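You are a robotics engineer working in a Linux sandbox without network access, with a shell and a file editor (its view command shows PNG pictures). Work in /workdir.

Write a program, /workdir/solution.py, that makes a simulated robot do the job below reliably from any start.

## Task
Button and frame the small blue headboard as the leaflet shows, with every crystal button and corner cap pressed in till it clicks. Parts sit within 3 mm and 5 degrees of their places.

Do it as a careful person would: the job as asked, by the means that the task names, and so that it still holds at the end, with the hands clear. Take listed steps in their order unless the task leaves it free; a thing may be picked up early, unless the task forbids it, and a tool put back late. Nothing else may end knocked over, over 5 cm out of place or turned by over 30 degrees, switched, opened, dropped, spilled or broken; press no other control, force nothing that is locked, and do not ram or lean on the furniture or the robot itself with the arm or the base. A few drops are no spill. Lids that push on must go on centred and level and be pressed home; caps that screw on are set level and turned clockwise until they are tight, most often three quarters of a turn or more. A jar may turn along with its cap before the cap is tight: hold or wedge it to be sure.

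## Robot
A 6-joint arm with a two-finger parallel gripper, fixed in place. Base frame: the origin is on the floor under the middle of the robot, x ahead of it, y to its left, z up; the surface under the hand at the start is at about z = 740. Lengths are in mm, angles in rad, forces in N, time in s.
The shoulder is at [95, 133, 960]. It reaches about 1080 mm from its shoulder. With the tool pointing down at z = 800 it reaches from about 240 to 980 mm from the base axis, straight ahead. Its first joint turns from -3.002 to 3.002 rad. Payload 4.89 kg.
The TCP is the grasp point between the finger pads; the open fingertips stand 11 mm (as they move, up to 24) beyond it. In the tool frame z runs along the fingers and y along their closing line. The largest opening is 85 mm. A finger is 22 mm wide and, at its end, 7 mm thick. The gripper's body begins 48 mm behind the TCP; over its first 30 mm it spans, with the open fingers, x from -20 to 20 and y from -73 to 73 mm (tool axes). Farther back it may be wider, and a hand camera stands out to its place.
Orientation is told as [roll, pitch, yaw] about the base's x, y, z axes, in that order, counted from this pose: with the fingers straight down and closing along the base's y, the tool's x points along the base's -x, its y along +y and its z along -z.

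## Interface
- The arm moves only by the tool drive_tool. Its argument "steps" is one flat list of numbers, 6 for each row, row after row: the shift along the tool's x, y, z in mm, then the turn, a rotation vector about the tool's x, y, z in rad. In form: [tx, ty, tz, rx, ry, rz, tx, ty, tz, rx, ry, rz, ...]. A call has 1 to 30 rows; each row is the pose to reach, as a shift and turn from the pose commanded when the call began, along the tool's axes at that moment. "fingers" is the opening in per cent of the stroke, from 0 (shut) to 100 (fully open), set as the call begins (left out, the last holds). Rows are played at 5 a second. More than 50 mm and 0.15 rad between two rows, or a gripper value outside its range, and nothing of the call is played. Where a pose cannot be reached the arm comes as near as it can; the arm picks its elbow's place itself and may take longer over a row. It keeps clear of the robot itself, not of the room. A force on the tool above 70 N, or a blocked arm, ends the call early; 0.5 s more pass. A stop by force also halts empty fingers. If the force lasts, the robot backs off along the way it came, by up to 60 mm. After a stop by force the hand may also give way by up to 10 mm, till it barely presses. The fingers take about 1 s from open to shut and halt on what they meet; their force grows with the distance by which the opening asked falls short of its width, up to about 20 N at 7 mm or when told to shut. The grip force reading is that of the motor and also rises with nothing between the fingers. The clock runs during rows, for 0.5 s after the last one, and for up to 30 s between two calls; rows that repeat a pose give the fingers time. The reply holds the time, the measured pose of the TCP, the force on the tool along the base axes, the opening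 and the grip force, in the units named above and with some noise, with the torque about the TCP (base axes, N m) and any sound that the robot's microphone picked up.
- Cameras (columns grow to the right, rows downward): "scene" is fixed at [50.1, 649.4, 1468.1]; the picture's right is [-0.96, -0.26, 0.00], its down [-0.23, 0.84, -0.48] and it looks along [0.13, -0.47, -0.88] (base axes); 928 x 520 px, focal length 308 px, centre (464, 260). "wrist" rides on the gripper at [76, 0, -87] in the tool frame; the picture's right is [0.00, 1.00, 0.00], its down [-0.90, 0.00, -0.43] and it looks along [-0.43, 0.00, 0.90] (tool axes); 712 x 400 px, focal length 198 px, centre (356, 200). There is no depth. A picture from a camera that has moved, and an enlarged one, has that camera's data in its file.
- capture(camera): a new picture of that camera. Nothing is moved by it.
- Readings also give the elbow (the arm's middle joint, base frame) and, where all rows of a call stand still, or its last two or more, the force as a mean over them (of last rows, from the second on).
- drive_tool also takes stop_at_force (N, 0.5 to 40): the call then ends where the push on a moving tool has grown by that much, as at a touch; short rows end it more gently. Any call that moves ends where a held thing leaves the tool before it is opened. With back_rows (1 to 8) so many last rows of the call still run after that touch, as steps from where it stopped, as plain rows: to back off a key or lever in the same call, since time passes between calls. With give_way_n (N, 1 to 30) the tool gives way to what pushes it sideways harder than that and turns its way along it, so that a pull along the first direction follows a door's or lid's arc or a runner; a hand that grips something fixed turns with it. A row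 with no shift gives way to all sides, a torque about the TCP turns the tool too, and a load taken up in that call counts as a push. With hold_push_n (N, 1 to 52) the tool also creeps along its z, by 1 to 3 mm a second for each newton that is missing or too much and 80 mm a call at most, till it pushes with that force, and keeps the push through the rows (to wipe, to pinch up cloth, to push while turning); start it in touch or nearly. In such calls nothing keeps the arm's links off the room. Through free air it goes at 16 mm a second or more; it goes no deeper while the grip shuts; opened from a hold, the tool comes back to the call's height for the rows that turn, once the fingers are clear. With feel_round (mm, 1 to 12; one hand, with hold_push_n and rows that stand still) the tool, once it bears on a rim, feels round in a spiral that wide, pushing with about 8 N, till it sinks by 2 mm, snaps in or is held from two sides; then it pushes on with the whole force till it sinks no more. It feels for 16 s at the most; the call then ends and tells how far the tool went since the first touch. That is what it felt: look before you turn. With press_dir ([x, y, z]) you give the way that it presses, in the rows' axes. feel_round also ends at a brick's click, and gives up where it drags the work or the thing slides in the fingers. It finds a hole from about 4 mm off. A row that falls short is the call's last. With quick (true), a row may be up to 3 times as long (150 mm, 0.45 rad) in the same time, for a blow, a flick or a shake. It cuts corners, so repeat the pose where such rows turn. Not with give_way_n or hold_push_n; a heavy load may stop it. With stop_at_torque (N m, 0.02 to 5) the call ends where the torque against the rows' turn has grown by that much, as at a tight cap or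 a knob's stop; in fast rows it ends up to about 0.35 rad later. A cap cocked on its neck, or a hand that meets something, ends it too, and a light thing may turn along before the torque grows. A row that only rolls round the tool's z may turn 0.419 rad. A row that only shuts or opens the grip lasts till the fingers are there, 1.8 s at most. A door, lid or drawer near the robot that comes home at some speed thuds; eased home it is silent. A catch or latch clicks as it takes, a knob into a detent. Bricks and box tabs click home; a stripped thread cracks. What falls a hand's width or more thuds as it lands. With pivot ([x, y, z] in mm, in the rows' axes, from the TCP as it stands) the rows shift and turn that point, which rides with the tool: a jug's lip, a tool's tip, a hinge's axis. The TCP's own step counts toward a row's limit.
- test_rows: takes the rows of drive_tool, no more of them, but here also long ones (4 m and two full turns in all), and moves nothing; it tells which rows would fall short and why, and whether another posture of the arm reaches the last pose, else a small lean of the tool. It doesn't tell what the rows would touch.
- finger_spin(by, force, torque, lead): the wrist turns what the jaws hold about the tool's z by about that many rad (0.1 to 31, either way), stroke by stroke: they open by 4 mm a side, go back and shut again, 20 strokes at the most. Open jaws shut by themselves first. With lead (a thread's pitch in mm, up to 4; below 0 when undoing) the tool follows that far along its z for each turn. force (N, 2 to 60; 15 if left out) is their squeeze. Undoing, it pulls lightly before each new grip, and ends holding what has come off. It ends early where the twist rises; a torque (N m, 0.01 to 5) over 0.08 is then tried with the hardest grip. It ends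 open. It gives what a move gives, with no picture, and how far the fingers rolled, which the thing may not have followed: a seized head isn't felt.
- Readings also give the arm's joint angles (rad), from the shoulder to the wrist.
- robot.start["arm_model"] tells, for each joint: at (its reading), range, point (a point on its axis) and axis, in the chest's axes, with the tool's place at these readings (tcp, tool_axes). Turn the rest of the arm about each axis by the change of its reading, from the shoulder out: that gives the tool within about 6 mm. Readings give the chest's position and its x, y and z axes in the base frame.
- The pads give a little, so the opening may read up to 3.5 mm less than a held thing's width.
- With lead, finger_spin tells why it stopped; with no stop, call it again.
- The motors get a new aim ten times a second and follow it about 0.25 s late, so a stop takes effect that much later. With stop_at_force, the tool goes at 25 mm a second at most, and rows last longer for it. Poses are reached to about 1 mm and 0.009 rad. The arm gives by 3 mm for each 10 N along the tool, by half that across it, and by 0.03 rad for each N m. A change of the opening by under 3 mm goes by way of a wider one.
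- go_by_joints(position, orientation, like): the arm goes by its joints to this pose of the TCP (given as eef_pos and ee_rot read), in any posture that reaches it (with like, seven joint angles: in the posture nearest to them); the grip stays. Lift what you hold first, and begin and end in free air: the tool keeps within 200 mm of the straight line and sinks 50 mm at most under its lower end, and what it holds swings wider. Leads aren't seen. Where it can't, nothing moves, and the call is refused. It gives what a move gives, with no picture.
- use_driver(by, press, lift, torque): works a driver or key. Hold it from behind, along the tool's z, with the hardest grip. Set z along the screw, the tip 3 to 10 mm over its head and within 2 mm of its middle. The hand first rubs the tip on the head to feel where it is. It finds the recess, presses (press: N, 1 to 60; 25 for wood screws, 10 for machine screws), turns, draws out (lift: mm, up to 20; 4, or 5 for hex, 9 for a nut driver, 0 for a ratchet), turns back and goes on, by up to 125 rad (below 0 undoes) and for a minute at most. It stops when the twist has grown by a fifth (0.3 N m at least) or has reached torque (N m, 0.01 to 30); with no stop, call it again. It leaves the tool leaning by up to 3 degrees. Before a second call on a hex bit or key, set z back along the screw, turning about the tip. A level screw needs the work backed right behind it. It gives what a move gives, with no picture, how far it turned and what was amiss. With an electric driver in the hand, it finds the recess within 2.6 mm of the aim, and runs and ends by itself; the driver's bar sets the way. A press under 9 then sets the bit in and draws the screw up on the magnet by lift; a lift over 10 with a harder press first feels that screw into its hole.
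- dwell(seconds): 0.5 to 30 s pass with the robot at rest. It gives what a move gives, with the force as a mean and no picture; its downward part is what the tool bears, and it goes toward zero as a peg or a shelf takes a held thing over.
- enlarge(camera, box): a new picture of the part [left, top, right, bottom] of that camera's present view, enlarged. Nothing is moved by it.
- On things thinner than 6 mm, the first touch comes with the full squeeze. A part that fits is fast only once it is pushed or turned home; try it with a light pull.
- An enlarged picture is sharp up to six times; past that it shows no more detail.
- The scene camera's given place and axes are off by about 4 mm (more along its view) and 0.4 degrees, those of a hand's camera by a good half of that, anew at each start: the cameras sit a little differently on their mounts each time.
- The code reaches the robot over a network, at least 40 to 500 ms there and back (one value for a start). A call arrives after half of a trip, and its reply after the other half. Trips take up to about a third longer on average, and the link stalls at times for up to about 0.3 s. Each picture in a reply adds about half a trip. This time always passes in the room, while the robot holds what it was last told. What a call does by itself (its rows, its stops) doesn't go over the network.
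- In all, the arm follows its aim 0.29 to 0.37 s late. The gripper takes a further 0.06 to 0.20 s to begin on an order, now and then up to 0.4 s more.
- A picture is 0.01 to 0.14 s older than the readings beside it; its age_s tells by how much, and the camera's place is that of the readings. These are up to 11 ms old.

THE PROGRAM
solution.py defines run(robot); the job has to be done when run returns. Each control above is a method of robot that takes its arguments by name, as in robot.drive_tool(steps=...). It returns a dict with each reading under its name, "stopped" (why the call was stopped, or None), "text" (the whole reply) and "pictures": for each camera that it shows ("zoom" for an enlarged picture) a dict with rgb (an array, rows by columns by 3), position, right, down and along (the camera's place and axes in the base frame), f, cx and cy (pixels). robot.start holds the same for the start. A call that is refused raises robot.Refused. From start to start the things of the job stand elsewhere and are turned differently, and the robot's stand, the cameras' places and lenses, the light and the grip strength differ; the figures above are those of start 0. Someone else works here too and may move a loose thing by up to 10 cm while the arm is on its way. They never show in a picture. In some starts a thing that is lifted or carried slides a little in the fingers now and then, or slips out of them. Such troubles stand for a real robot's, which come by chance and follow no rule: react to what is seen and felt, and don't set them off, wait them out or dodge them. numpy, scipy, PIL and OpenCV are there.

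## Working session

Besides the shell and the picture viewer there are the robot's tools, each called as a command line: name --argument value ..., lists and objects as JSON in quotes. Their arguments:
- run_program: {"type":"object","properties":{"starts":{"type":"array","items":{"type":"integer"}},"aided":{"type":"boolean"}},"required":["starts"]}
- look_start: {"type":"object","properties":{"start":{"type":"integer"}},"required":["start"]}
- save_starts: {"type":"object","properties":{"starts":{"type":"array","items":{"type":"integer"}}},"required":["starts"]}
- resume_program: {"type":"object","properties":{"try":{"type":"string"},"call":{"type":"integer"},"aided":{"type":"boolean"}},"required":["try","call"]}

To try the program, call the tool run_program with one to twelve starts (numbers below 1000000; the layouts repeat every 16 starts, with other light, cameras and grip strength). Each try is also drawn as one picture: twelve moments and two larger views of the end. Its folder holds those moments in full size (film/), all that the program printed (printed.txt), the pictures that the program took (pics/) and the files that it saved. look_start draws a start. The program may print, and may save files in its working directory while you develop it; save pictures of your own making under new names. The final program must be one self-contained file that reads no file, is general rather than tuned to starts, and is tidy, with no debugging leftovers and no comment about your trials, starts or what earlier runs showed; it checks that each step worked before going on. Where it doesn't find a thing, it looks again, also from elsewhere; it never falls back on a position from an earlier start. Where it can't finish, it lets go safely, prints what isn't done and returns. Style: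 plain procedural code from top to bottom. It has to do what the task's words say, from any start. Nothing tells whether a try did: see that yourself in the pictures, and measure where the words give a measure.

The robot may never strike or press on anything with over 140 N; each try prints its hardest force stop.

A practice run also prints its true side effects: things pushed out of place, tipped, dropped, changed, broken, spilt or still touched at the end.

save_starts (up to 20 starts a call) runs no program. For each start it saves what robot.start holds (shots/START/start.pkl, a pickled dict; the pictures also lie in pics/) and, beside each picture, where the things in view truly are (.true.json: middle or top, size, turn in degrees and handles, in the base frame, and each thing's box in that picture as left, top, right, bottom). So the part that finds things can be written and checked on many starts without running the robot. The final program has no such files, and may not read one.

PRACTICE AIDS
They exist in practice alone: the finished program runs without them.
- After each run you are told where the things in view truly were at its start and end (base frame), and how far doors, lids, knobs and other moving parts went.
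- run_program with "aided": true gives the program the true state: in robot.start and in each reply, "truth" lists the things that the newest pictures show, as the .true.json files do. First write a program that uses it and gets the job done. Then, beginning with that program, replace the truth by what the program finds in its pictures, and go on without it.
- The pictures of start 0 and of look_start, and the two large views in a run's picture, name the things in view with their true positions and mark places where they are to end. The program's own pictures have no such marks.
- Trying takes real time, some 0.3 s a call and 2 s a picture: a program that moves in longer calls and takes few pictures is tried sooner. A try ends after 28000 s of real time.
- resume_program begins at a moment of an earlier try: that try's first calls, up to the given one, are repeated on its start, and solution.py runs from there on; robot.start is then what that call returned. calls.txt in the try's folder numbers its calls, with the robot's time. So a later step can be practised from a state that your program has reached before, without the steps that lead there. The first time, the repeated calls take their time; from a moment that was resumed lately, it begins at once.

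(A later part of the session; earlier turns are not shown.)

```bash
cd /workdir; cat src/c_edges.py src/d_scan.py
```

```text
# ---------------------------------------------------------------- fitting shapes to the edges in pictures
# A shape is a table of edge pieces: place, direction times length, the normals of the two faces that meet there,
# and how plainly it shows as a crease (0: only where it is the outline).

def straight_edge(start, end, face, other_face, crease=1.0, spacing=6.0):
    start, end = np.array(start, float), np.array(end, float)
    count = int(np.ceil(np.linalg.norm(end - start) / spacing))
    piece = (end - start) / count
    return np.array([np.r_[start + piece * (k + 0.5), piece, *unit(np.array([face, other_face], float)), crease] for k in range(count)])


def round_edge(middle, radius, face, other_face, crease=1.0, count=28):
    """A level circle; the faces' normals are given as (outward, upward)."""
    return np.array([np.r_[middle + radius * out, np.cross(UP, out) * 2 * np.pi * radius / count,
                           out * face[0] + UP * face[1], out * other_face[0] + UP * other_face[1], crease]
                     for out in heading(np.arange(count) * 2 * np.pi / count)])


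def lathe(profile, count=24):
    """Edges of a convex round body whose profile lists radius, height and crease from the bottom up."""
    profile = np.array(profile, float)
    faces = unit(np.diff(profile[:, 1::-1], axis=0) * [1, -1])
    edges = [round_edge(UP * height, radius, below, above, crease, int(np.clip(radius * 1.7, 6, 26)))
             for (radius, height, crease), below, above in zip(profile[1:-1], faces, faces[1:])]
    for low, high, face in zip(profile[1:-2], profile[2:-1], faces[1:]):
        for angle in np.arange(count) * 2 * np.pi / count:
            sides = heading([angle - np.pi / count, angle + np.pi / count]) * face[0] + UP * face[1]
            edges.append(straight_edge(heading(angle) * low[0] + UP * low[1], heading(angle) * high[0] + UP * high[1],
                                       *sides, crease=0.0, spacing=3.0))
    return np.vstack(edges)


def edge_map(view, distance, spread):
    """Edge directions (as doubled angles) weighted by how much they stand out, smeared by spread mm."""
    scale = view.f / distance
    blur, smear = round(float(np.clip(0.35 * scale, 0.7, 2.2)), 1), round(spread * scale * 2) / 2
    cache = vars(view).setdefault("edge_maps", {})
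    if (blur, 0) not in cache:
        image = np.log(view.rgb + 20)
        image = cv2.GaussianBlur(2.0 * image - image.mean(2, keepdims=True), (0, 0), blur)
        slope = (cv2.Scharr(image, -1, 1, 0) + 1j * cv2.Scharr(image, -1, 0, 1)) * (blur / 32)
        doubled = (slope ** 2).mean(2)
        strength = np.sqrt(np.abs(doubled)).astype(np.float32) + 1e-6
        field = doubled / strength / np.maximum(strength, 1.1 * cv2.GaussianBlur(strength, (0, 0), 2 * blur) + 0.02)
        cache[blur, 0] = np.dstack([field.real, field.imag]).astype(np.float32)
    if (blur, smear) not in cache:
        for old in [key for key in cache if key[1]][:-2]:
            del cache[old]
        gain = np.float32(np.hypot(1, smear / blur / 1.3))
        cache[blur, smear] = cv2.GaussianBlur(cache[blur, 0], (0, 0), smear) * gain
    return cache[blur, smear]


def visible_edges(view, shape, centre, R):
    """Camera coordinates, doubled normal angles and lengths of the edge pieces that a view shows."""
    eye = (view.position - centre) @ R
    sight = eye - shape.edges[:, :3]
    facing = [np.einsum("ij,ij->i", unit(sight), shape.edges[:, at:at + 3]) for at in (6, 9)]
    plain = facing[0] > 0 if shape.drums else np.clip(4 * np.minimum(*facing) - 0.4, 0, 1)
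    weight = np.where(facing[0] * facing[1] < 0, 1.0, plain * shape.edges[:, 12])
    if shape.brim:
        radius, height = shape.brim
        rise = (height - shape.edges[:, 2]) / np.maximum(sight[:, 2], 1e-3)
        weight *= (rise < 1e-6) | (np.hypot(*(shape.edges[:, :2].T + sight[:, :2].T * rise)) > radius)
    edges = shape.edges[weight > 0]
    local = (centre + edges[:, :3] @ R.T - view.position) @ view.axes
    along = edges[:, 3:6] @ R.T @ view.axes
    along = (along[:, :2] - local[:, :2] * along[:, 2:] / local[:, 2:]) @ [1, 1j]
    normal = -(along / (np.abs(along) + 1e-9)) ** 2
    return local, np.stack([normal.real, normal.imag], 1), np.abs(along) * weight[weight > 0]


def edge_scores(views, shape, centre, R, shifts, spread):
    """For each shift of a posed shape, the length of its edges that the views bear out, and their whole length.
    A round part must be borne out all round, so what only one direction of edges gives does not count."""
    found, whole = np.zeros(len(shifts)), 1e-6
    for view in views:
        local, normal, length = visible_edges(view, shape, centre, R)
        inside = in_picture(view, view.centre + view.f * local[:, :2] / np.maximum(local[:, 2:], 1), 0)
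        local, normal, length = local[inside].astype(np.float32), normal[inside], length[inside]
        if length.sum() > 1:
            x, y, z = map(np.add.outer, (shifts @ view.axes).T.astype(np.float32), local.T)
            scale = np.float32(view.f) / z
            columns, rows = x * scale + np.float32(view.centre[0]), y * scale + np.float32(view.centre[1])
            field = edge_map(view, 25 * np.ceil(np.linalg.norm(centre - view.position) / 25), spread)
            values = cv2.remap(field, columns, rows, cv2.INTER_LINEAR).reshape(len(shifts), -1)
            usual = length @ normal / length.sum()
            weights = np.c_[np.ones(len(normal)), (normal - usual) / (1.1 - np.hypot(*usual))] * length[:, None]
            sums = values @ (normal[:, :, None] * weights[:, None]).reshape(-1, 3).astype(np.float32)
            found += sums[:, 0] - bool(shape.drums) * 0.8 * np.hypot(sums[:, 1], sums[:, 2])
            whole += length.sum()
    return found, whole


def lattice(step, *directions):
    """Shifts on a grid; each direction comes with the number of steps to either side."""
    shifts = np.zeros((1, 3))
    for direction, count in directions:
        shifts = (shifts[:, None] + np.arange(-count, count + 1)[:, None] * step * np.asarray(direction)).reshape(-1, 3)
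    return shifts


def best_shift(views, shape, centre, R, shifts, spread):
    found, whole = edge_scores(views, shape, centre, R, shifts, spread)
    return SimpleNamespace(shape=shape, centre=centre + shifts[found.argmax()], R=R, match=found.max() / whole,
                           evidence=(found.max() - 0.2 * whole) / len(views))


def refine(views, fit, slides, swings, steps=(1.2, 0.6, 0.3)):
    """Climb to the pose that the edges bear out best, sliding along and turning about the given directions."""
    for step in steps:
        shifts = lattice(step, *[(direction, 1) for direction in slides])
        spread = step * (step > 0.4) * 0.7
        fit = best_shift(views, fit.shape, fit.centre, fit.R, shifts, spread)
        turns = [turn(sign * 1.3 * step / fit.shape.radius * np.asarray(swing)) for swing in swings for sign in (-1, 1)]
        for _ in range(6):
            tries = [best_shift(views, fit.shape, fit.centre, T @ fit.R, shifts, spread) for T in turns + [np.eye(3)]]
            best = max(tries, key=lambda tried: tried.evidence)
            if best.evidence < fit.evidence + 1e-3:
                break
            fit = best
    return fit


# ---------------------------------------------------------------- the parts

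def round_shape(name, edges, drums, brim=None):
    """Drums are the solid pieces: radius, bottom and top. The origin lies where the fingers hold the part."""
    return SimpleNamespace(name=name, edges=np.vstack(edges), drums=drums, brim=brim,
                           radius=drums[0][0], width=2 * drums[0][0], foot=-min(drum[1] for drum in drums))


BUTTON = round_shape("button",
                     [lathe([(0, -6.5, 0), (15, -4.5, 0.8), (15, 1.5, 1.0), (10.3, 5.2, 0.5), (0, 6.5, 0)]),
                      lathe([(0, -20.5, 0), (1.1, -20.5, 1.0), (3, -17.3, 0), (3, -6.5, 0), (0, -6.5, 0)])],
                     [(15, -4.5, 1.5), (10.3, 1.5, 6.5), (3, -17.3, -4.5), (1.1, -20.5, -17.3)], brim=(15, -4.5))
CAP = round_shape("cap",
                  [lathe([(0, -8.5, 0), (10.8, -8.5, 1.0), (10.8, 1.5, 0.6), (10, 4.1, 0), (7.6, 6.4, 0), (4, 8, 0), (0, 8.5, 0)]),
                   round_edge(UP * -8.5, 4.5, (0, -1), (0, -1), 2.0, 12)],
                  [(11, -8.5, 2.5), (7, 2.5, 8.5)])


def depth_below(shape, axis):
    """How far a round part, or a level rail, reaches below its origin."""
    level = np.sqrt(max(0.0, 1 - axis[2] ** 2))
    if not shape.drums:
        return 14 * level + 12 * abs(axis[2])
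    return max(radius * level - end * axis[2] for radius, *ends in shape.drums for end in ends)


def tipped(tilt, azimuth):
    return turn(UP * azimuth) @ turn([0.0, tilt, 0.0])


def tilt_of(R):
    return np.arccos(np.clip(R[..., 2, 2], -1, 1))


def rolled(roll, azimuth, pitch=0.0):
    return tipped(pitch, azimuth) @ turn([roll, 0.0, 0.0])


def rail_sides(half):
    return [straight_edge((-half, y, z), (half, y, z), UP * z, (0, y, 0), 0.0, 12.0) for y in (-14, 14) for z in (-12, 11)]


def rail_shape(name, length, lap):
    """Lap is the height of the top faces of its two thin ends, from the rail's middle."""
    half, neck, step, x, y = length / 2, length / 2 - 28, 12 - 2 * lap, *np.eye(3)[:2]
    edges = rail_sides(neck)
    edges += [straight_edge((3 - neck, at, 12.3), (neck - 3, at, 12.3), UP, UP, 0.3, 14.0) for at in (-8, -6, 6, 8)]
    for end in (-1, 1):
        for at, z, face in ((half, lap, UP), (half, lap - 12, -UP), (neck, step, UP * step)):
            edges.append(straight_edge((at * end, -14, z), (at * end, 14, z), face, x * end, 0.3, 3.0))
        for z, up in ((lap, 1), (lap - 12, -1)):
            edges.append(round_edge(np.array([(half - 14) * end, 0, z]), 4.6, (0, up), (0, up), 3.0, 16))
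            edges += [straight_edge((neck * end, at, z), (half * end, at, z), UP * up, y * at, 0.3) for at in (-14, 14)]
        for at, low, high in ((half, lap - 12, lap), (neck, 0, step)):
            edges += [straight_edge((at * end, side, low), (at * end, side, high), x * end, y * side, 0.3, 3.0) for side in (-14, 14)]
    return SimpleNamespace(name=name, edges=np.vstack(edges), brim=None, drums=None, radius=half, width=28.0, foot=12.0, lap=lap)


def drawn_shape(radius, *edges):
    return SimpleNamespace(edges=np.vstack(edges), brim=None, drums=None, radius=radius)


def outline(corners, spacing=8.0):
    return np.vstack([straight_edge(start, end, UP, UP, 1.0, spacing) for start, end in zip(corners, corners[1:])])


LONG_RAIL, SHORT_RAIL = rail_shape("long rail", 340, 0.0), rail_shape("short rail", 250, 12.0)
BAR = drawn_shape(90, *rail_sides(90))
HOLDER_HALF = np.array([111.0, 82.0, 15.0])
HOLDER_HOLES = np.array([(x, y, 15) for x in (-58, 0, 58) for y in (-55, 55)] + [(x, 0, 15) for x in (-87, -29, 29, 87)])
HOLDER = drawn_shape(120, outline(HOLDER_HALF * [(-1, -1, 1), (1, -1, 1), (1, 1, 1), (-1, 1, 1), (-1, -1, 1)]),
                     *[round_edge(hole, 3.5, (0, 1), (0, 1), 2.0, 10) for hole in HOLDER_HOLES])
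LEAFLET_CORNERS = np.array([(-211, 150, 260), (-211, 0, 0), (211, 0, 0), (211, 150, 260)], float)
LEAFLET, LEAFLET_FOOT = drawn_shape(211, outline(LEAFLET_CORNERS)), drawn_shape(211, outline(LEAFLET_CORNERS[1:3] * 0.7))


# ---------------------------------------------------------------- finding things

def views_of(views, place, most=4):
    """The views that show a place, the nearest first."""
    showing = [view for view in views if in_picture(view, project(view, place), 12)]
    return sorted(showing, key=lambda view: np.linalg.norm(view.position - place))[:most]


def peaks(score, least, apart):
    """Rows and columns of the local maxima of a map, the highest first."""
    rows, columns = np.nonzero((score >= cv2.dilate(score, np.ones((apart, apart)))) & (score > least))
    order = np.argsort(-score[rows, columns])
    return rows[order], columns[order]


def hole_view(view, z):
    """A view straight down, at a pixel per mm, of how much each place looks like a dark round hole."""
    flat = SimpleNamespace(position=view.position, axes=np.diag([1.0, -1.0, -1.0]), f=view.position[2] - z,
                           centre=np.array([500.0, 500.0]))
    ground = on_level(flat, np.dstack(np.meshgrid(np.arange(1000), np.arange(1000))), z)
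    pixels = project(view, ground)
    light = np.log(sample(cv2.GaussianBlur(view.rgb.mean(2), (0, 0), 0.7), pixels) + 20)
    ring = cv2.circle(np.zeros((17, 17), np.uint8), (8, 8), 8, 1)
    flat.rgb = np.clip(cv2.erode(light, ring) - cv2.GaussianBlur(light, (0, 0), 1.5), 0, 0.8)
    flat.rgb[~in_picture(view, pixels, 8)] = np.nan
    return flat


def find_holes(w, views):
    """Places of the dark round holes on which the views agree."""
    flats = [hole_view(view, w.table + 20) for view in views]
    holes, levels = [], w.table + np.arange(6.0, 75.0)[:, None]
    for flat in flats:
        rows, columns = peaks(np.nan_to_num(flat.rgb), 0.3, 9)
        for pixel in list(zip(columns, rows))[:80]:
            ray = on_level(flat, np.array([pixel]), levels)
            seen = np.array([sample(other.rgb, project(other, ray)) for other in flats])
            agreed = np.nansum(seen, 0) / np.maximum(np.isfinite(seen).sum(0), 2.0)
            agreed = np.convolve(agreed, np.hanning(9) / 4, "same")
            holes.append((agreed.max(), ray[agreed.argmax()]))
    places = []
    for agreed, place in sorted(holes, key=lambda hole: -hole[0]):
        if agreed > 0.22 and all(np.linalg.norm(place - other) > 9 for other in places):
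            places.append(place)
    return np.array(places).reshape(-1, 3)


def rail_guesses(w, views, shapes, middle, yaw, others):
    """The likeliest rough poses of a rail near a line: any way up, on the table or propped on something."""
    across, start, fits = heading(yaw + np.pi / 2), np.r_[middle[:2], w.table + 13], []
    solids = furniture(w) + solids_of(others)
    for pitches, heights in (([0], [0]), (np.arange(-4, 5) * 0.05, np.arange(4, 52, 4))):
        shifts = np.vstack([lattice(2.0, (across, 10)) + UP * height for height in heights])
        bar = max([best_shift(views, BAR, start, rolled(0, yaw + swing, pitch), shifts, 1.2)
                   for swing in np.arange(-8, 9) * 0.01 for pitch in pitches], key=lambda bar: bar.evidence)
        centre, shifts = np.r_[start[:2], bar.centre[2]], lattice(1.6, (bar.R[:, 0], 6), (across, 13))
        taken = np.any([distance_to(piece, centre + shifts) < 5 for piece in solids], 0)
        for shape in shapes if not taken.all() else []:
            for R in [bar.R @ rolled(roll, 0) for roll in np.arange(4) * np.pi / 2]:
                fits.append(max([best_shift(views, shape, centre + R[:, 0] * along, R, shifts[~taken], 1.0)
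                                 for along in np.arange(-100, 101, 20)], key=lambda fit: fit.evidence))
    return sorted(fits, key=lambda fit: -fit.evidence)[:5]


def fit_rail(w, views, guesses, others):
    """The best pose of a rail, or None; it is taken to lie flat on the table unless something props it."""
    fits, solids = [], furniture(w) + solids_of(others)
    for guess in guesses:
        fit = refine(views, guess, np.eye(3), guess.R.T * [[6], [1], [1]], (2.0, 1.0, 0.5))
        points = fit.centre + fit.shape.edges[:, :3] @ fit.R.T
        propped = points[:, 2].min() > w.table - 5 and min(distance_to(piece, points).min() for piece in solids) < 8
        fit.evidence *= 0.78 if propped else 0.5
        R = rolled(np.round(np.arctan2(*fit.R[2, 1:]) / np.pi * 2) * np.pi / 2, bearing(fit.R[:, 0]))
        flat = best_shift(views, fit.shape, np.r_[fit.centre[:2], w.table + depth_below(fit.shape, R[:, 2])], R,
                          lattice(1.2, (R[:, 0], 4), (np.cross(UP, R[:, 0]), 4)), 1.0)
        fits += [fit, refine(views, flat, np.eye(3)[:2], [UP], (1.6, 0.8, 0.4, 0.2))]
        fits[-1].free = fit.match #DBG
    fit = max(fits, key=lambda fit: fit.evidence, default=None)
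    return SimpleNamespace(**vars(fit), colour=None) if fit and fit.match > 0.5 else None


def find_rails(w, views):
    """The loose rails: cream bars on the table, each borne out by its edges."""
    grid = np.dstack(np.meshgrid(*[np.arange(low, high, 4.0) for low, high in zip(w.table_low, w.table_high)]))
    places = on_board(w.board, grid)
    cream, count = np.zeros(grid.shape[:2], np.float32), 1e-3
    for view in views:
        pixels = project(view, places)
        hue = hues(sample(cv2.GaussianBlur(view.rgb, (0, 0), 1.5), pixels)) - w.table_hue
        likeness = np.clip(1.6 - np.linalg.norm((hue - [-0.15, -0.08]) / [0.11, 0.2], axis=-1), 0, 1)
        cream, count = cream + likeness * in_picture(view, pixels), count + in_picture(view, pixels)
    cream = (cream / count).astype(np.float32)
    for piece in leaflet_solids(w) if w.leaflet else []:
        cream[distance_to(piece, places) < 25] = 0
    offsets, angles = lattice(4.0, ((0, 1, 0), 27), ((1, 0, 0), 27)).reshape(55, 55, 3), np.arange(72) * np.pi / 72
    kernels = [(np.abs(offsets @ heading(angle)) < 105) * np.exp(-(offsets @ heading(angle + np.pi / 2) / 12) ** 2) for angle in angles]
    known, rails = [part for part in w.fixed if not part.shape.drums], []
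    for _ in range(9):
        for piece in solids_of(known + rails):
            cream[distance_to(piece, places * [1, 1, 0] + UP * piece.centre[2]) < 3] = 0
        scores = np.array([cv2.filter2D(cream, -1, kernel / kernel.sum(), borderType=cv2.BORDER_CONSTANT) for kernel in kernels])
        angle, row, column = np.unravel_index(scores.argmax(), scores.shape)
        if scores.max() < 0.25 or len(known + rails) == 4:
            break
        middle, yaw = places[row, column], w.board[3] + angles[angle]
        near = list({id(view): view for along in (-130, 0, 130) for view in views_of(views, middle + heading(yaw) * along, 3)}.values())
        fit = fit_rail(w, near, rail_guesses(w, near, (LONG_RAIL, SHORT_RAIL), middle, yaw, rails), rails)
        note('  bar', grid[row, column], round(scores.max(), 2), fit and (fit.shape.name, round(fit.match, 2))) #DBG
        if fit and all(np.linalg.norm(fit.centre - rail.centre) > 20 for rail in known + rails):
            rails.append(fit)
        cream[distance_to(solid(middle, rolled(0, yaw), (105, 12, 1)), places) < 1] = 0
    return rails


def find_holder(w, views):
    """The wooden block with ten holes, or None."""
    holes, fits = find_holes(w, views), []
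    holes = holes[np.abs(holes[:, 2] - w.table - 30) < 6]
    apart = np.linalg.norm(holes[:, None] - holes, axis=-1)
    for start, end in holes[np.argwhere(np.triu(np.abs(apart - 58) < 2.5))]:
        R = turn(UP * bearing(end - start))
        fits += [best_shift(views, HOLDER, np.r_[(start - R @ hole)[:2], w.table + 15], R, np.zeros((1, 3)), 2.0)
                 for hole in HOLDER_HOLES]
    fits = [refine(views, fit, np.eye(3), [UP], (2.4, 1.2, 0.6)) for fit in sorted(fits, key=lambda fit: -fit.match)[:3]]
    return max([fit for fit in fits if fit.match > 0.35], key=lambda fit: fit.match, default=None)


def find_leaflet(w, views):
    """The leaflet that leans behind the headboard, or None: first its foot, then its two sides."""
    feet = []
    for yaw in w.board[3] + np.arange(-0.4, 0.4, 0.012):
        for u in (-120, 0, 120):
            feet.append(best_shift(views, LEAFLET_FOOT, on_board(w.board, (u, 250), -SOCKET_HEIGHT), turn(UP * yaw),
                                   lattice(1.5, (heading(w.board[3] + np.pi / 2), 66)), 1.2))
    fits = [best_shift(views, LEAFLET, foot.centre, foot.R, lattice(2.0, (foot.R[:, 0], 90)), 2.0)
            for foot in sorted(feet, key=lambda foot: -foot.match)[:20]]
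    fit = refine(views, max(fits, key=lambda fit: fit.match), np.eye(3)[:2], [UP], (2.4, 1.2))
    return fit if fit.match > 0.3 else None


def round_candidates(views, places, searched):
    """The places of a grid at which something like a button or cap shows, the likeliest first."""
    poses = [(CAP, np.eye(3)), (BUTTON, np.eye(3)), (BUTTON, tipped(np.pi, 0))]
    poses += [(CAP, tipped(1.57, azimuth)) for azimuth in np.arange(4) * np.pi / 2]
    poses += [(BUTTON, tipped(tilt, azimuth)) for tilt in (0.87, 1.57, 2.3) for azimuth in np.arange(10) * np.pi / 5]
    patch = lattice(3.5, ((1, 0, 0), 2), ((0, 1, 0), 2))
    patch = patch[np.linalg.norm(patch, axis=1) < 8] + UP * 15
    score = np.zeros(searched.shape, np.float32)
    tiles = np.arange(len(score))[:, None] // 32 * 1000 + np.arange(score.shape[1]) // 32
    for tile in np.unique(tiles[searched]):
        cells = searched & (tiles == tile)
        near = views_of(views, places[cells].mean(0), 3)
        glitter = [np.log(sample(view.rgb, project(view, places[cells][:, None] + patch)) + 15).std(1).mean(1) for view in near]
        cells[cells] = np.mean(glitter, 0) > 0.09 if near else False
        for shape, R in poses if cells.any() else []:
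            middle = places[cells].mean(0)
            found, whole = edge_scores(near, shape, middle + UP * depth_below(shape, R[:, 2]), R, places[cells] - middle, 1.2)
            score[cells] = np.maximum(score[cells], found / (whole + 25 * len(near)))
    return places[peaks(score, 0.2, 9)]


def hues(colours):
    """How much greener than red, and greener than blue, colours are."""
    logs = np.log(colours + 8)
    return np.stack([logs[..., 1] - logs[..., 0], logs[..., 1] - logs[..., 2]], -1)


def colour_of(w, views, fit):
    """'amber' or 'clear' by a button's crystal; None where too little of the crystal shows."""
    out = heading(np.arange(12) * np.pi / 6)
    points = fit.centre + np.vstack([out * 5 + UP * 5.9, out * 12 + UP * 3.9]) @ fit.R.T
    normals = unit(np.vstack([out * 0.13 + UP, out * 0.8 + UP])) @ fit.R.T
    colours = np.vstack([sample(view.rgb, project(view, points))[normals @ unit(view.position - fit.centre) > 0.25]
                         for view in views])
    if len(colours) < 5:
        return None
    return "amber" if np.percentile(hues(colours)[:, 1], 40) - w.table_hue[1] > 0.17 else "clear"


def looks_right(w, views, fit):
    """Whether a fitted part glitters, is neither table nor cloth, and if it is a cap, is golden and not a socket."""
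    points = fit.centre + lattice(fit.shape.radius / 6, (fit.R[:, 0], 3), (fit.R[:, 1], 3), (fit.R[:, 2], 1))
    colours = np.array([sample(view.rgb, project(view, points)) for view in views])
    light, hue = np.log(colours.mean(2) + 15), hues(colours) - w.table_hue
    glitter = np.median(np.abs(light - np.median(light, 1, keepdims=True)), 1).mean()
    table, cloth = np.all(np.abs(hue) < [0.07, 0.13], -1).mean(), np.mean(hue @ [1, -1] > 0.35)
    fit.glitter, fit.blue = glitter, cloth #DBG
    if glitter < 0.035 or table > 0.62 or cloth > 0.22:
        return False
    from_sockets = np.linalg.norm(board_place(w, fit.centre) - SOCKETS, axis=1).min()
    return fit.shape is BUTTON or glitter > 0.1 and np.median(hue[..., 1]) > 0.22 and from_sockets > 7


def fit_round(views, shape, place, floors):
    """The best pose of a button or cap that rests near a place on one of the given levels."""
    shifts = lattice(1.4, ((1, 0, 0), 7), ((0, 1, 0), 7))
    shifts = shifts[np.linalg.norm(shifts, axis=1) < 10]
    steady = np.radians((0, 50, 90, 180) if shape is BUTTON else (0, 90, 180))
    fits = []
    for tilt in np.r_[steady, np.radians((20, 36, 70, 110, 130, 155) if shape is BUTTON else ())]:
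        count = max(1, int((32 if shape is BUTTON else 18) * np.sin(tilt)))
        for R in [tipped(tilt, azimuth) for azimuth in np.arange(count) * 2 * np.pi / count]:
            fits += [best_shift(views, shape, np.r_[place[:2], floor + depth_below(shape, R[:, 2])], R, shifts, 0.9)
                     for floor in floors]
    fits.sort(key=lambda fit: -fit.evidence)
    if fits[0].match < 0.22:
        return fits[0]
    shifts, leaders = lattice(0.7, ((1, 0, 0), 2), ((0, 1, 0), 2), (UP, 1)), []
    for fit in sorted([best_shift(views, shape, fit.centre, fit.R, shifts, 0.4) for fit in fits[:30]], key=lambda fit: -fit.match):
        if len(leaders) < 3 and all(fit.R[:, 2] @ other.R[:, 2] < 0.88 for other in leaders):
            leaders.append(fit)
    leaders = [refine(views, fit, np.eye(3), fit.R.T[:2] if shape is BUTTON else [UP], (0.9, 0.5)) for fit in leaders]
    leaders += [refine(views, fit, np.eye(3), [], (1.0, 0.5)) for fit in [fit for fit in fits if abs(fit.R[2, 2]) > 0.99][:2]]

    def merit(fit):
        afloat = np.abs(fit.centre[2] - depth_below(shape, fit.R[:, 2]) - np.array(floors)).min()
        askew = np.abs(steady - tilt_of(fit.R)).min()
        fallen_cap = shape is CAP and fit.R[2, 2] < 0.9
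        return fit.evidence * (1 - 0.04 * np.clip(afloat - 1.5, 0, 8) - 0.12 * min(askew / 0.08, 1) - 0.2 * fallen_cap)

    return max(leaders, key=merit)


def find_round_parts(w, views, places, searched, most):
    """The loose buttons and caps that rest on the searched places of a grid."""
    solids = furniture(w) + solids_of([part for part in w.loose if not part.shape.drums])
    places = np.dstack([places[..., :2], floor_under(w, places, solids)])
    found = []
    for place in round_candidates(views, places, searched)[:most]:
        near = views_of(views, place, 3)
        if not near or any(np.linalg.norm((place - part.centre)[:2]) < 11 and part.match > 0.5 for part in found):
            continue
        floors = np.unique(floor_under(w, place + lattice(9, ((1, 0, 0), 1), ((0, 1, 0), 1)), solids).round())[:2]
        for shape in (BUTTON, CAP):
            fit = fit_round(near, shape, place, floors)
            buried = min(distance_to(piece, fit.centre) for piece in solids) < 3
            if fit.match > (0.3 if shape is BUTTON else 0.4) and not buried and looks_right(w, near, fit):
                fit.colour = colour_of(w, near, fit) if shape is BUTTON else None
                found.append(fit)
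    parts = []
    for fit in sorted(found, key=lambda fit: -fit.match):
        if all(np.linalg.norm(fit.centre - part.centre) > 0.78 * (fit.shape.radius + part.shape.radius)
               for part in parts + [part for part in w.fixed if part.shape.drums]):
            parts.append(fit)
    return parts


def find_table(w, views):
    """The table's hue and its extent along the headboard's axes, as far as the views show it."""
    grid = np.dstack(np.meshgrid(np.arange(-700.0, 700, 5), np.arange(-400.0, 500, 5)))
    places = on_board(w.board, grid, -SOCKET_HEIGHT)
    seen = np.full((len(views),) + grid.shape, np.nan)
    for hue, view in zip(seen, views):
        pixels = project(view, places)
        colours = sample(cv2.GaussianBlur(view.rgb, (0, 0), 2), pixels)
        shown = in_picture(view, pixels) & (colours.max(2) < 245)
        hue[shown] = hues(colours)[shown]
    w.table_hue = np.nanmedian(seen[:, np.abs(grid[..., 1]) < 220], (0, 1))
    green = np.any(np.all(np.abs(seen - w.table_hue - [0.02, 0]) < [0.075, 0.13], -1), 0).astype(np.uint8)
    _, labels, sizes, _ = cv2.connectedComponentsWithStats(cv2.morphologyEx(green, cv2.MORPH_OPEN, np.ones((3, 3))))
    top = grid[sizes[labels, cv2.CC_STAT_AREA] * (labels > 0) > 1500]
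    w.table_low, w.table_high = np.percentile(top, 0.5, axis=0), np.percentile(top, 99.5, axis=0)
```

```bash
cd /workdir; cat src/e_room.py src/f_look.py src/g_grasp.py
```

```text
# ---------------------------------------------------------------- solids in the room

def solid(centre, R, half, round_=False, margin=0.0):
    """A box, or a drum round its z, with the room that the hand has to leave around it."""
    return SimpleNamespace(centre=np.asarray(centre, float), R=R, half=np.array(half, float), round=round_, margin=margin)


def part_solids(shape, centre, R):
    if shape.drums:
        return [solid(centre + R[:, 2] * (low + high) / 2, R, (radius, radius, (high - low) / 2), True)
                for radius, low, high in shape.drums]
    return [solid(centre, R, (shape.radius - 28, 14, 12)), solid(centre + R[:, 2] * (shape.lap - 6), R, (shape.radius, 14, 6))]


def furniture(w):
    """The headboard in its jig, the parts fixed to it, and the holder."""
    R = turn(UP * w.board[3])

    def block(u, v, half_u, half_v, height):
        return solid(on_board(w.board, (u, v), height / 2 - SOCKET_HEIGHT), R, (half_u, half_v, height / 2))

    solids = [block(0, 0, 170, 125, 12), block(0, 0, 140, 95, 28), block(0, 0, 125, 80, 30.5)]
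    for side in (-1, 1):
        solids += [block(0, 134.5 * side, 69, 8.5, 12), block(178.5 * side, 0, 8.5, 50, 12)]
    solids += [block(u, v, 4, 4, 46) for u, v in DOWELS]
    if w.holder:
        solids.append(solid(w.holder.centre, w.holder.R, HOLDER_HALF, margin=1.0))
    return solids + [piece for part in w.fixed for piece in part_solids(part.shape, part.centre, part.R)]


def leaflet_solids(w):
    """The leaning sheet and the stand behind it; where it was not seen, all that room is left free."""
    sheet = w.leaflet or SimpleNamespace(centre=on_board(w.board, (0, 190), -SOCKET_HEIGHT), R=turn(UP * w.board[3]))
    half = 213 if w.leaflet else 300
    leaning = sheet.R @ turn([-np.pi / 6, 0, 0])
    return [solid(sheet.centre + leaning @ [0, 60, 150], leaning, (half, 60, 152), margin=12.0),
            solid(sheet.centre + sheet.R @ [0, 200, 130], sheet.R, (half, 50, 130), margin=12.0)]


def distance_to(piece, points):
    """Distance of points from a solid, below zero inside it."""
    x, y, z = np.moveaxis(np.abs((points - piece.centre) @ piece.R), -1, 0)
    gaps = [np.hypot(x, y) - piece.half[0]] if piece.round else [x - piece.half[0], y - piece.half[1]]
    gaps.append(z - piece.half[2])
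    return np.sqrt(sum(np.maximum(gap, 0) ** 2 for gap in gaps)) + np.minimum(np.maximum.reduce(gaps), 0)


def floor_under(w, places, solids):
    """Height of the highest level face under each place."""
    floor = np.full(places.shape[:-1], w.table)
    for piece in solids:
        level = np.concatenate([places[..., :2], np.full_like(places[..., :1], piece.centre[2])], -1)
        floor = np.where(distance_to(piece, level) < 0, np.maximum(floor, piece.centre[2] + piece.half[2]), floor)
    return floor


def solids_of(parts):
    return [piece for part in parts for piece in part_solids(part.shape, part.centre, part.R)]


def standing_solids(w):
    """All that is not a loose part, with whatever may stand behind and beside the table."""
    solids = furniture(w) + leaflet_solids(w)
    if w.table_low is not None:
        R = turn(UP * w.board[3])
        solids += [solid(on_board(w.board, (0, w.table_high[1] + 130), 300), R, (900, 100, 400)),
                   solid(on_board(w.board, (w.table_high[0] + 190, 0)), R, (100, 500, 200)),
                   solid(on_board(w.board, (w.table_low[0] - 250, 0)), R, (100, 500, 200))]
    return solids


def all_solids(w, but=None):
    return standing_solids(w) + solids_of([part for part in w.loose if part is not but])


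def nearby(solids, place, reach):
    """The solids that a hand working within reach of a place may meet."""
    return [piece for piece in solids if distance_to(piece, place) < reach + 250 * (piece.half[2] > 40)]


def hand_balls(opening):
    """The hand as balls in the tool frame: x, y, z and radius."""
    tip, half = tip_reach(opening), opening / 2
    balls = [(0, y, -68, 24) for y in (-46, -23, 0, 23, 46)] + [(0, 0, z, 42) for z in (-110, -140, -170)]
    balls += [(0, 0, -205, 48), (0, 0, -242, 63), (74, 0, -98, 21), (85, 0, -102, 21), (55, 0, -115, 21),
              (-38, 0, -98, 24), (-38, 0, -112, 24)]
    for side in (-1, 1):
        balls += [(x, side * (half + out), tip - back, 0) for x in (-11, -5.5, 0, 5.5, 11)
                  for out, back in ((0, 0), (7, 0), (0, 8), (13, 8), (0, 18), (13, 18), (0, 28), (13, 28))]
        balls += [(x, side * (half + out), tip - back, 11) for x in (-7, 7) for out, back in ((10, 40), (22, 50), (24, 62))]
    return np.array(balls, float)


def clearance(w, p, R, opening, solids, held=None):
    """For each of many tool poses, the least room between the hand, with what it holds, and the room's solids."""
    balls = hand_balls(opening)
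    if held:
        points = held.offset + held.shape.edges[::5 if held.shape.drums else 2, :3] @ held.R.T
        balls = np.vstack([balls, np.c_[points, np.zeros(len(points))]])
    posture = solve_arm(w.arm, p, R)
    joints = np.stack([posture.knuckle, posture.knuckle - w.arm.side * posture.normal], 1)
    points = np.concatenate([p[:, None] + balls[:, :3] @ np.swapaxes(R, 1, 2), joints], 1)
    radii = np.r_[balls[:, 3], 66, 66]
    underside = points[..., 2] - radii
    room = underside.min(1) - w.table
    for piece in solids:
        near = underside.min(0) < piece.centre[2] + np.abs(piece.R[2]) @ piece.half + 40
        if near.any():
            room = np.minimum(room, (distance_to(piece, points[:, near]) - radii[near]).min(1) - piece.margin)
    return room


def reachable(w, p, R, spare=12.0):
    posture = solve_arm(w.arm, p, R)
    return ((posture.spare > spare) & (np.abs(posture.spin) < w.arm.spin_limit - 0.08)
            & (np.linalg.norm((posture.wrist - w.arm.base)[..., :2], axis=-1) > 290))


def spin_change(w, p, R):
    return np.abs(solve_arm(w.arm, p, R).spin - solve_arm(w.arm, w.p, w.R).spin)


# ---------------------------------------------------------------- getting about

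def arrived(w, p, R, slack=15.0):
    return np.linalg.norm(w.p - p) < slack and Rotation.from_matrix(w.R.T @ R).magnitude() < 0.01 * slack


def settle(w, p, R, step=25.0):
    """Go straight to a pose and take out what is left of the error."""
    for _ in range(4):
        if arrived(w, p, R, 0.5) or move(w, p, R, step, rest=0)["stopped"]:
            break


def travel(w, p, R, opening=None):
    """Go to a pose by the lowest way that is clear. Tells whether the hand got there."""
    solids, step = all_solids(w), 28.0 if w.held else 45.0
    back = -heading(w.board[3] + np.pi / 2)
    ways = [[(p, R)]]
    for pull in (0, 80, 160):
        for rise in (0, 15, 35, 70, 130, 220):
            z = max(w.p[2], p[2]) + rise
            ways.append([(np.r_[w.p[:2], z] + back * pull, w.R), (np.r_[p[:2], z] + back * pull, R), (p, R)])
    best, most_room = None, -np.inf
    for way in ways:
        legs = [path(w, start, goal, step) for start, goal in zip([(w.p, w.R)] + way, way)]
        places, turns = map(np.array, zip(*legs[len(legs) // 2]))
        room = clearance(w, places, turns, max(w.opening, opening or 0), solids, w.held).min()
        if all(solve_arm(w.arm, *map(np.array, zip(*leg))).spare.min() > 3 for leg in legs) and room > most_room:
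            best, most_room = sum(legs, []), room
        if most_room > 9:
            break
    note('travel', round(most_room), len(best or [])) if most_room < 9 else None #DBG
    if most_room < 0:
        return False
    drive(w, best + best[-1:], opening)
    note('NOT ARRIVED', (w.p-p).round(1), w.reply['stopped'], w.reply['joint angles']) if not arrived(w, p, R) else None #DBG
    return arrived(w, p, R)


def pose_above(w, place_of, target, yaw, opening):
    """The most upright pose that is reachable and clear; place_of gives the TCP's place for the tool's axes."""
    across = np.cross(UP, unit((w.arm.base - target) * [1, 1, 0]))
    choices = sorted(((lean, swing) for lean in np.arange(0, 0.9, 0.05) for swing in np.arange(-7, 8) * 0.4),
                     key=lambda choice: choice[0] + 0.25 * abs(choice[1]))
    R = np.array([turn(across * lean) @ hand(yaw + swing) for lean, swing in choices])
    p = np.array([place_of(axes) for axes in R])
    good = reachable(w, p, R, 20) & (clearance(w, p, R, opening, all_solids(w)) > 8)
    return (p[good.argmax()], R[good.argmax()]) if good.any() else None


def look_from(w, target, distance, zoom, yaw, side=0.0):
    """Picture of a place from above, a little from the side; an empty list where the arm cannot get there."""
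    pose = pose_above(w, lambda R: camera_pose(w, target, R, distance) + R[:, 1] * side, target, yaw, 60)
    if not (pose and travel(w, *pose, opening=60)):
        return []
    return [photo(w, target, zoom)]


# ---------------------------------------------------------------- looking for the parts

def search_grid(w, middle, half):
    """A grid along the headboard's axes, and which of its places lie on the table and off the leaflet."""
    grid = middle + np.dstack(np.meshgrid(*[np.arange(-reach, reach + 1, 2.5) for reach in half]))
    places = on_board(w.board, grid, -SOCKET_HEIGHT)
    searched = np.all((grid > w.table_low - 25) & (grid < w.table_high + 25), -1)
    for piece in leaflet_solids(w) if w.leaflet else []:
        searched &= distance_to(piece, places + UP * 12) > 4
    return places, searched


def board_place(w, points):
    return ((points - w.board[:3]) @ turn(UP * w.board[3]))[..., :2]


def survey(w):
    """Look over the whole table, each time from other places, and list what lies on it."""
    away, views = w.board[3] + np.pi / 2, []
    shift = [(0, 0), (70, 35), (-70, -20), (35, 70)][w.surveys % 4]
    w.surveys += 1
    sweep = 1 if board_place(w, w.p)[0] < 0 else -1
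    for v, columns in ((-150, np.arange(-520, 521, 208)), (15, np.arange(520, -521, -260)), (175, np.arange(-520, 521, 208))):
        for u in columns * sweep:
            views += look_from(w, on_board(w.board, np.add((u, v), shift), -SOCKET_HEIGHT), 400, 2.7, away)
    if len(views) < 4:
        raise Trouble("the table cannot be looked over")
    record('survey', w, views=views) #DBG
    if w.table_low is None:
        find_table(w, views)
    w.holder = find_holder(w, views) or w.holder
    w.leaflet = w.leaflet or find_leaflet(w, views)
    w.loose = find_rails(w, views)
    places, searched = search_grid(w, (w.table_low + w.table_high) / 2, (w.table_high - w.table_low) / 2 + 25)
    w.loose += find_round_parts(w, views, places, searched, 45)
    for part in w.loose:
        part.checked = False
    report_survey(w) #DBG


def look_at_rail(w, part):
    """A rail as it lies now, from views of its two ends and its middle; None where it is gone."""
    yaw, views = w.board[3] + np.pi / 2 + wrap(bearing(part.R[:, 0]) - w.board[3] - np.pi / 2, np.pi), []
    for along, side in ((-1, 0), (0, 70 * np.sign((w.arm.base - part.centre) @ heading(yaw + np.pi / 2))), (1, 0)):
        views += look_from(w, part.centre + heading(yaw) * along * (part.shape.radius - 45), 230, 2.5, yaw, side)
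    record('rail', w, part=part, views=views) #DBG
    fit = fit_rail(w, views, rail_guesses(w, views, [part.shape], part.centre, yaw, w.loose) + [part], w.loose) if views else None
    if fit:
        fit.checked = True
        w.loose.append(fit)
    report_look(w, part, [fit] if fit else []) #DBG
    return fit


def look_closely(w, part):
    """Look at a listed part from near by. Gives the part as it lies now, or None where it is gone."""
    w.loose = [other for other in w.loose if other is not part]
    if not part.shape.drums:
        return look_at_rail(w, part)
    yaw = w.board[3] + np.pi / 2 + (0, 1.2, -1.2)[misses_at(w, part.centre) % 3]
    views = []
    for swing, side in ((0, -65), (0, 65), (0.9, 70)):
        if len(views) < 2 or part.R[2, 2] < 0.95 or part.match < 0.5:
            views += look_from(w, part.centre, 200, 3, yaw + swing, side)
    if len(views) < 2:
        return None
    record('look', w, part=part, views=views) #DBG
    places, searched = search_grid(w, board_place(w, part.centre), (50, 50))
    found = find_round_parts(w, views, places, searched & (np.linalg.norm((places - part.centre)[..., :2], axis=-1) < 50), 6)
    for fit in found:
        fit.checked = True
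    w.loose = [other for other in w.loose if not other.shape.drums or np.linalg.norm((other.centre - part.centre)[:2]) > 44
               and all(np.linalg.norm(other.centre - fit.centre) > 17 for fit in found)] + found
    report_look(w, part, found) #DBG
    return min([fit for fit in found if np.linalg.norm((fit.centre - part.centre)[:2]) < 30],
               key=lambda fit: np.linalg.norm(fit.centre - part.centre), default=None)


def misses_at(w, place):
    return sum(np.linalg.norm((miss.place - place)[:2]) < 20 for miss in w.missed)


def note_miss(w, place, R=None):
    w.missed.append(SimpleNamespace(place=place, R=R))


# ---------------------------------------------------------------- planning grasps and placings

def grasps_of(w, part, rough):
    """Tool poses that hold a part, with their openings and costs; rough ones close any way across a round part."""
    shape, axis, width = part.shape, part.R[:, 2], part.shape.width
    leans, alongs, depth = np.radians(np.arange(-60, 61, 5)), [0.0], 4.0
    if not shape.drums:
        jaw, axis, width = (axis, part.R[:, 1], 24.0) if abs(axis[2]) < 0.707 else (part.R[:, 1], axis, width)
        axis = axis * np.sign(axis[2])
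        # A fallen rail is held by its upper rim, so that its corner can reach the table when it is rolled over.
        hold = part.centre + axis * (4 if part.R[2, 2] > 0.707 else 23 - width / 2)
        jaws, alongs = [jaw, -jaw], np.array([0, -12, 12, -25, 25, -40, 40])
    elif rough:
        jaws, hold, leans, depth = heading(w.board[3] + np.arange(24) * np.pi / 12), part.centre, leans[6:-6:3], 7.0
    else:
        level = unit(np.cross(UP, axis)) if abs(axis[2]) < 0.999 else heading(w.board[3])
        jaws = [jaw for jaw in turn(axis * np.arange(24)[:, None] * np.pi / 12) @ level if abs(jaw[2]) < 0.42]
        hold, depth = (part.centre - axis * 1.5, 4.0) if shape is BUTTON else (part.centre - axis * 3.5, 2.5)
    y, lean = np.repeat(jaws, len(leans), 0), np.tile(leans, len(jaws))
    z = np.einsum("nij,nj->ni", turn(y * lean[:, None]), unit(y * y[:, 2:] - UP))
    x = np.cross(y, z)
    tips = hold + z * depth
    askew = np.arccos(np.clip(-z @ axis, -1, 1))
    cost = askew ** 2 * (not rough) + 0.5 * lean ** 2 + 1.5 * np.abs(y[:, 2])
    if shape.drums:
        # Slide the pads towards the part's head, then as far up as the surface beneath them asks.
        floor = max(w.table, part.centre[2] - depth_below(shape, axis))
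        upward = x * np.where(x[:, 2:] < 0, -1, 1)
        lowest = tips[:, 2] - 11 * upward[:, 2] - (shape.radius + 12) * np.abs(y[:, 2])
        slide = np.maximum(np.clip(8 * upward @ axis, -5, 5) * (askew < 1.2), (floor + 1.6 - lowest) / (upward[:, 2] + 0.02))
        tips = tips + upward * np.minimum(slide, 6.5)[:, None]
    R = np.stack([x, y, z], -1)
    p = tips - z * tip_reach(width)
    choices = [(p + along * part.R[:, 0], R, np.full(len(p), width + extra), cost + abs(along) / 60 + price)
               for along in alongs for extra, price in ((12 + 4 * rough, 0.0), (5, 0.35))]
    return map(np.concatenate, zip(*choices))


def failures(w, part, R):
    """For each of many tool turns, how often one like it has failed on this part."""
    return sum(np.einsum("nij,ij->n", R, miss.R) > 2.9 for miss in w.missed
               if miss.R is not None and np.linalg.norm(miss.place - part.centre) < 12)


def held_by(part, p, R):
    """A part's pose in the tool frame; a round part's own turn is counted from the jaws' line."""
    inside = R.T @ part.R
    if part.shape.drums:
        x = unit(np.cross([0, 1, 1e-3], inside[:, 2]))
        inside = np.stack([x, np.cross(inside[:, 2], x), inside[:, 2]], 1)
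    return SimpleNamespace(shape=part.shape, colour=part.colour, offset=(part.centre - p) @ R, R=inside)


def tool_for(held, centre, orientation):
    """The tool's pose that brings a held part to a place."""
    R = orientation @ held.R.T
    return centre - R @ held.offset, R


def plan_placing(w, held, job, solids):
    """How the held part is to be turned over its place, and how far above home the fingers must stop; or None."""
    count = 24 if held.shape.drums else 2
    orientations = turn(UP * np.arange(count)[:, None] * 2 * np.pi / count) @ job.R
    p, R = tool_for(held, job.centre, orientations)
    if R[0, 2, 2] > -np.cos(np.radians(46)):
        return None
    opening = held.shape.width + 9
    stop = np.full(count, np.inf)
    for height in np.arange(min(job.entry - 6, 14), -0.5, -1.0):
        stop[clearance(w, p + UP * height, R, opening, solids) > 0.3] = height
    good = np.isfinite(stop) & reachable(w, p, R) & reachable(w, p + UP * (job.entry + 22), R)
    if not good.any():
        return None
    room = clearance(w, p + UP * (stop[good].min() + 8), R, opening, solids)
    cost = (np.where(good, stop, np.inf) * 0.1 + np.exp(-room.clip(0) / 4) + 0.04 * spin_change(w, p, R)
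            + np.exp(-solve_arm(w.arm, p, R).spare.clip(0) / 30))
    return SimpleNamespace(orientation=orientations[cost.argmin()], stop=stop[cost.argmin()])


def plan_grasp(w, part, solids, job=None, rough=False):
    """The best clear grasp, if possible one from which the part can go straight to its place; or None."""
    p, R, opening, cost = grasps_of(w, part, rough)
    good = reachable(w, p, R) & reachable(w, p - 50 * R[:, :, 2], R) & reachable(w, p + 55 * UP, R, 4)
    cost = cost + 0.6 * failures(w, part, R)
    room = np.full(len(p), -1.0)
    near = nearby(solids, part.centre, 170)
    for width in np.unique(opening[good]):
        some = good & (opening == width)
        room[some] = np.minimum(clearance(w, p[some], R[some], width, near) + 0.6,
                                clearance(w, p[some] - 20 * R[some, :, 2], R[some], width, near))
    cost = cost + 0.6 * np.exp(-room.clip(0) / 3) + 0.02 * spin_change(w, p, R)
    grasps = [SimpleNamespace(p=p[k], R=R[k], opening=opening[k], rough=rough, direct=False, room=room[k])
              for k in np.argsort(cost) if room[k] > 1.4]
    tried = set()
    for grasp in grasps if job and not rough else []:
        held = held_by(part, grasp.p, grasp.R)
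        kind = tuple(np.round(np.r_[held.R[:, 2] * 20, held.offset / 4]))
        if kind not in tried and len(tried) < 40:
            tried.add(kind)
            if plan_placing(w, held, job, solids):
                grasp.direct = True
                return grasp
    return grasps[0] if grasps else None


def plan_laying(w, held):
    """Where and how to lay the held part down on free table, as near to upright as the hand allows; or None."""
    solids = all_solids(w)
    grid = np.dstack(np.meshgrid(*[np.arange(low + 60, high - 60, 20) for low, high in zip(w.table_low, w.table_high)]))
    spots = on_board(w.board, grid.reshape(-1, 2), -SOCKET_HEIGHT)
    inside = np.minimum(grid - w.table_low, w.table_high - grid).min(-1).ravel()
    free = np.min([distance_to(piece, spots + UP * 8) for piece in solids], 0)
    reach = np.linalg.norm((spots - w.arm.base)[:, :2], axis=1)
    merit = (np.minimum(np.minimum(free, inside - 15), 100) - 0.05 * np.linalg.norm(spots - w.p, axis=1)
             - 0.3 * np.maximum(reach - 800, 0) - 0.3 * np.maximum(480 - reach, 0)
             - 30 * np.array([misses_at(w, spot) for spot in spots]))
    # From the tilts between the steady ones a part falls towards upright when it is let go.
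    tilts = {BUTTON.name: {0: 0.0, 50: 0.1, 60: 0.25, 70: 0.4, 90: 1.0, 135: 2.0, 180: 3.0},
             CAP.name: {0: 0.0, 20: 0.5, 90: 1.5, 180: 3.0}}.get(held.shape.name, {0: 0.0, 36: 0.7, 90: 3.0, 122: 3.5, 180: 6.0})
    choices = [((tipped if held.shape.drums else rolled)(np.radians(tilt * sign), w.board[3] + yaw), price)
               for tilt, price in tilts.items() for sign in (1, -1) for yaw in np.arange(24) * np.pi / 12]
    orientations, prices = map(np.array, zip(*[choice for choice in choices if (choice[0] @ held.R.T)[2, 2] < -0.45] or choices))
    depths = np.array([depth_below(held.shape, R[:, 2]) for R in orientations])
    plans, gap = [], 0.8 if held.shape.drums else -0.8
    for index in np.argsort(-merit)[slice(6) if held.shape.drums else slice(0, 400, 7)]:
        p, R = tool_for(held, spots[index] + UP * (depths[:, None] + gap), orientations)
        drop = np.maximum(1.5 * gap - clearance(w, p, R, held.width + (12 if held.shape.drums else 6), []), 0)
        p = p + UP * drop[:, None]
        room = clearance(w, p + UP * 12, R, held.width + 12, nearby(solids, spots[index], 200), held)
        outward = np.abs(R[:, :, 2] @ unit((spots[index] - w.arm.base) * [1, 1, 0]))
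        cost = (prices + 0.45 * np.arccos(np.clip(-R[:, 2, 2], -1, 1)) ** 2 + 0.1 * drop + 0.3 * outward
                + 0.02 * spin_change(w, p, R) - 0.01 * merit[index])
        ends = board_place(w, spots[index] + np.multiply.outer([-1, 1], orientations[:, :, 0]) * held.shape.radius)
        on_table = np.all((ends > w.table_low + 15) & (ends < w.table_high - 15), (0, 2))
        good = on_table & (drop < 6) & (room > 7) & reachable(w, p, R) & reachable(w, p - 60 * R[:, :, 2], R)
        if good.any():
            k = np.where(good, cost, np.inf).argmin()
            plans.append(SimpleNamespace(p=p[k], R=R[k], cost=cost[k], orientation=orientations[k]))
            plans[-1].drop = drop[k] #DBG
    return min(plans, key=lambda plan: plan.cost, default=None)


def plan_push(w, part):
    """A level stroke of the shut fingers that slides a round part from a tight place into the open; or None."""
    solids = nearby(all_solids(w, part), part.centre, 220)
    floor = max(w.table, part.centre[2] - depth_below(part.shape, part.R[:, 2]))
    radius, strokes = part.shape.radius, []
    for way in heading(w.board[3] + np.arange(48) * np.pi / 24):
        track = part.centre + way * np.arange(0, 131, 10)[:, None]
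        free = np.min([distance_to(piece, track - UP * 4) for piece in solids], 0)
        inside = np.all((board_place(w, track) > w.table_low + 70) & (board_place(w, track) < w.table_high - 40), 1)
        ends = (free > radius + 22) & inside & ~np.maximum.accumulate(free < min(free[0], radius) - 3)
        ends[:2] = False
        for yaw in bearing(way) + np.arange(4) * np.pi / 2 if ends.any() else []:
            for side, height in np.ndindex(5, 4):
                tips = np.r_[part.centre[:2], floor + 3 + 3.5 * height] + np.cross(UP, way) * 3 * (side - 2)
                along = np.linspace(-radius - 18, 10 * ends.argmax() - radius - 10, 6)[:, None]
                strokes.append((tips + way * along + UP * tip_reach(0), hand(yaw),
                                0.1 * ends.argmax() + 0.15 * height + 0.1 * abs(side - 2)))
    if not strokes:
        return None
    p, R, cost = map(np.array, zip(*strokes))
    room = np.min([clearance(w, p[:, k], R, 0, solids) for k in range(6)], 0)
    good = (room > 1.5) & reachable(w, p[:, 0] + UP * 50, R) & reachable(w, p[:, -1], R)
    cost = cost + np.exp(-room.clip(0) / 3) + 0.02 * spin_change(w, p[:, 0], R) + 0.6 * failures(w, part, R)
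    k = np.where(good, cost, np.inf).argmin()
    return SimpleNamespace(start=p[k, 0], goal=p[k, -1], R=R[k]) if good.any() else None
```

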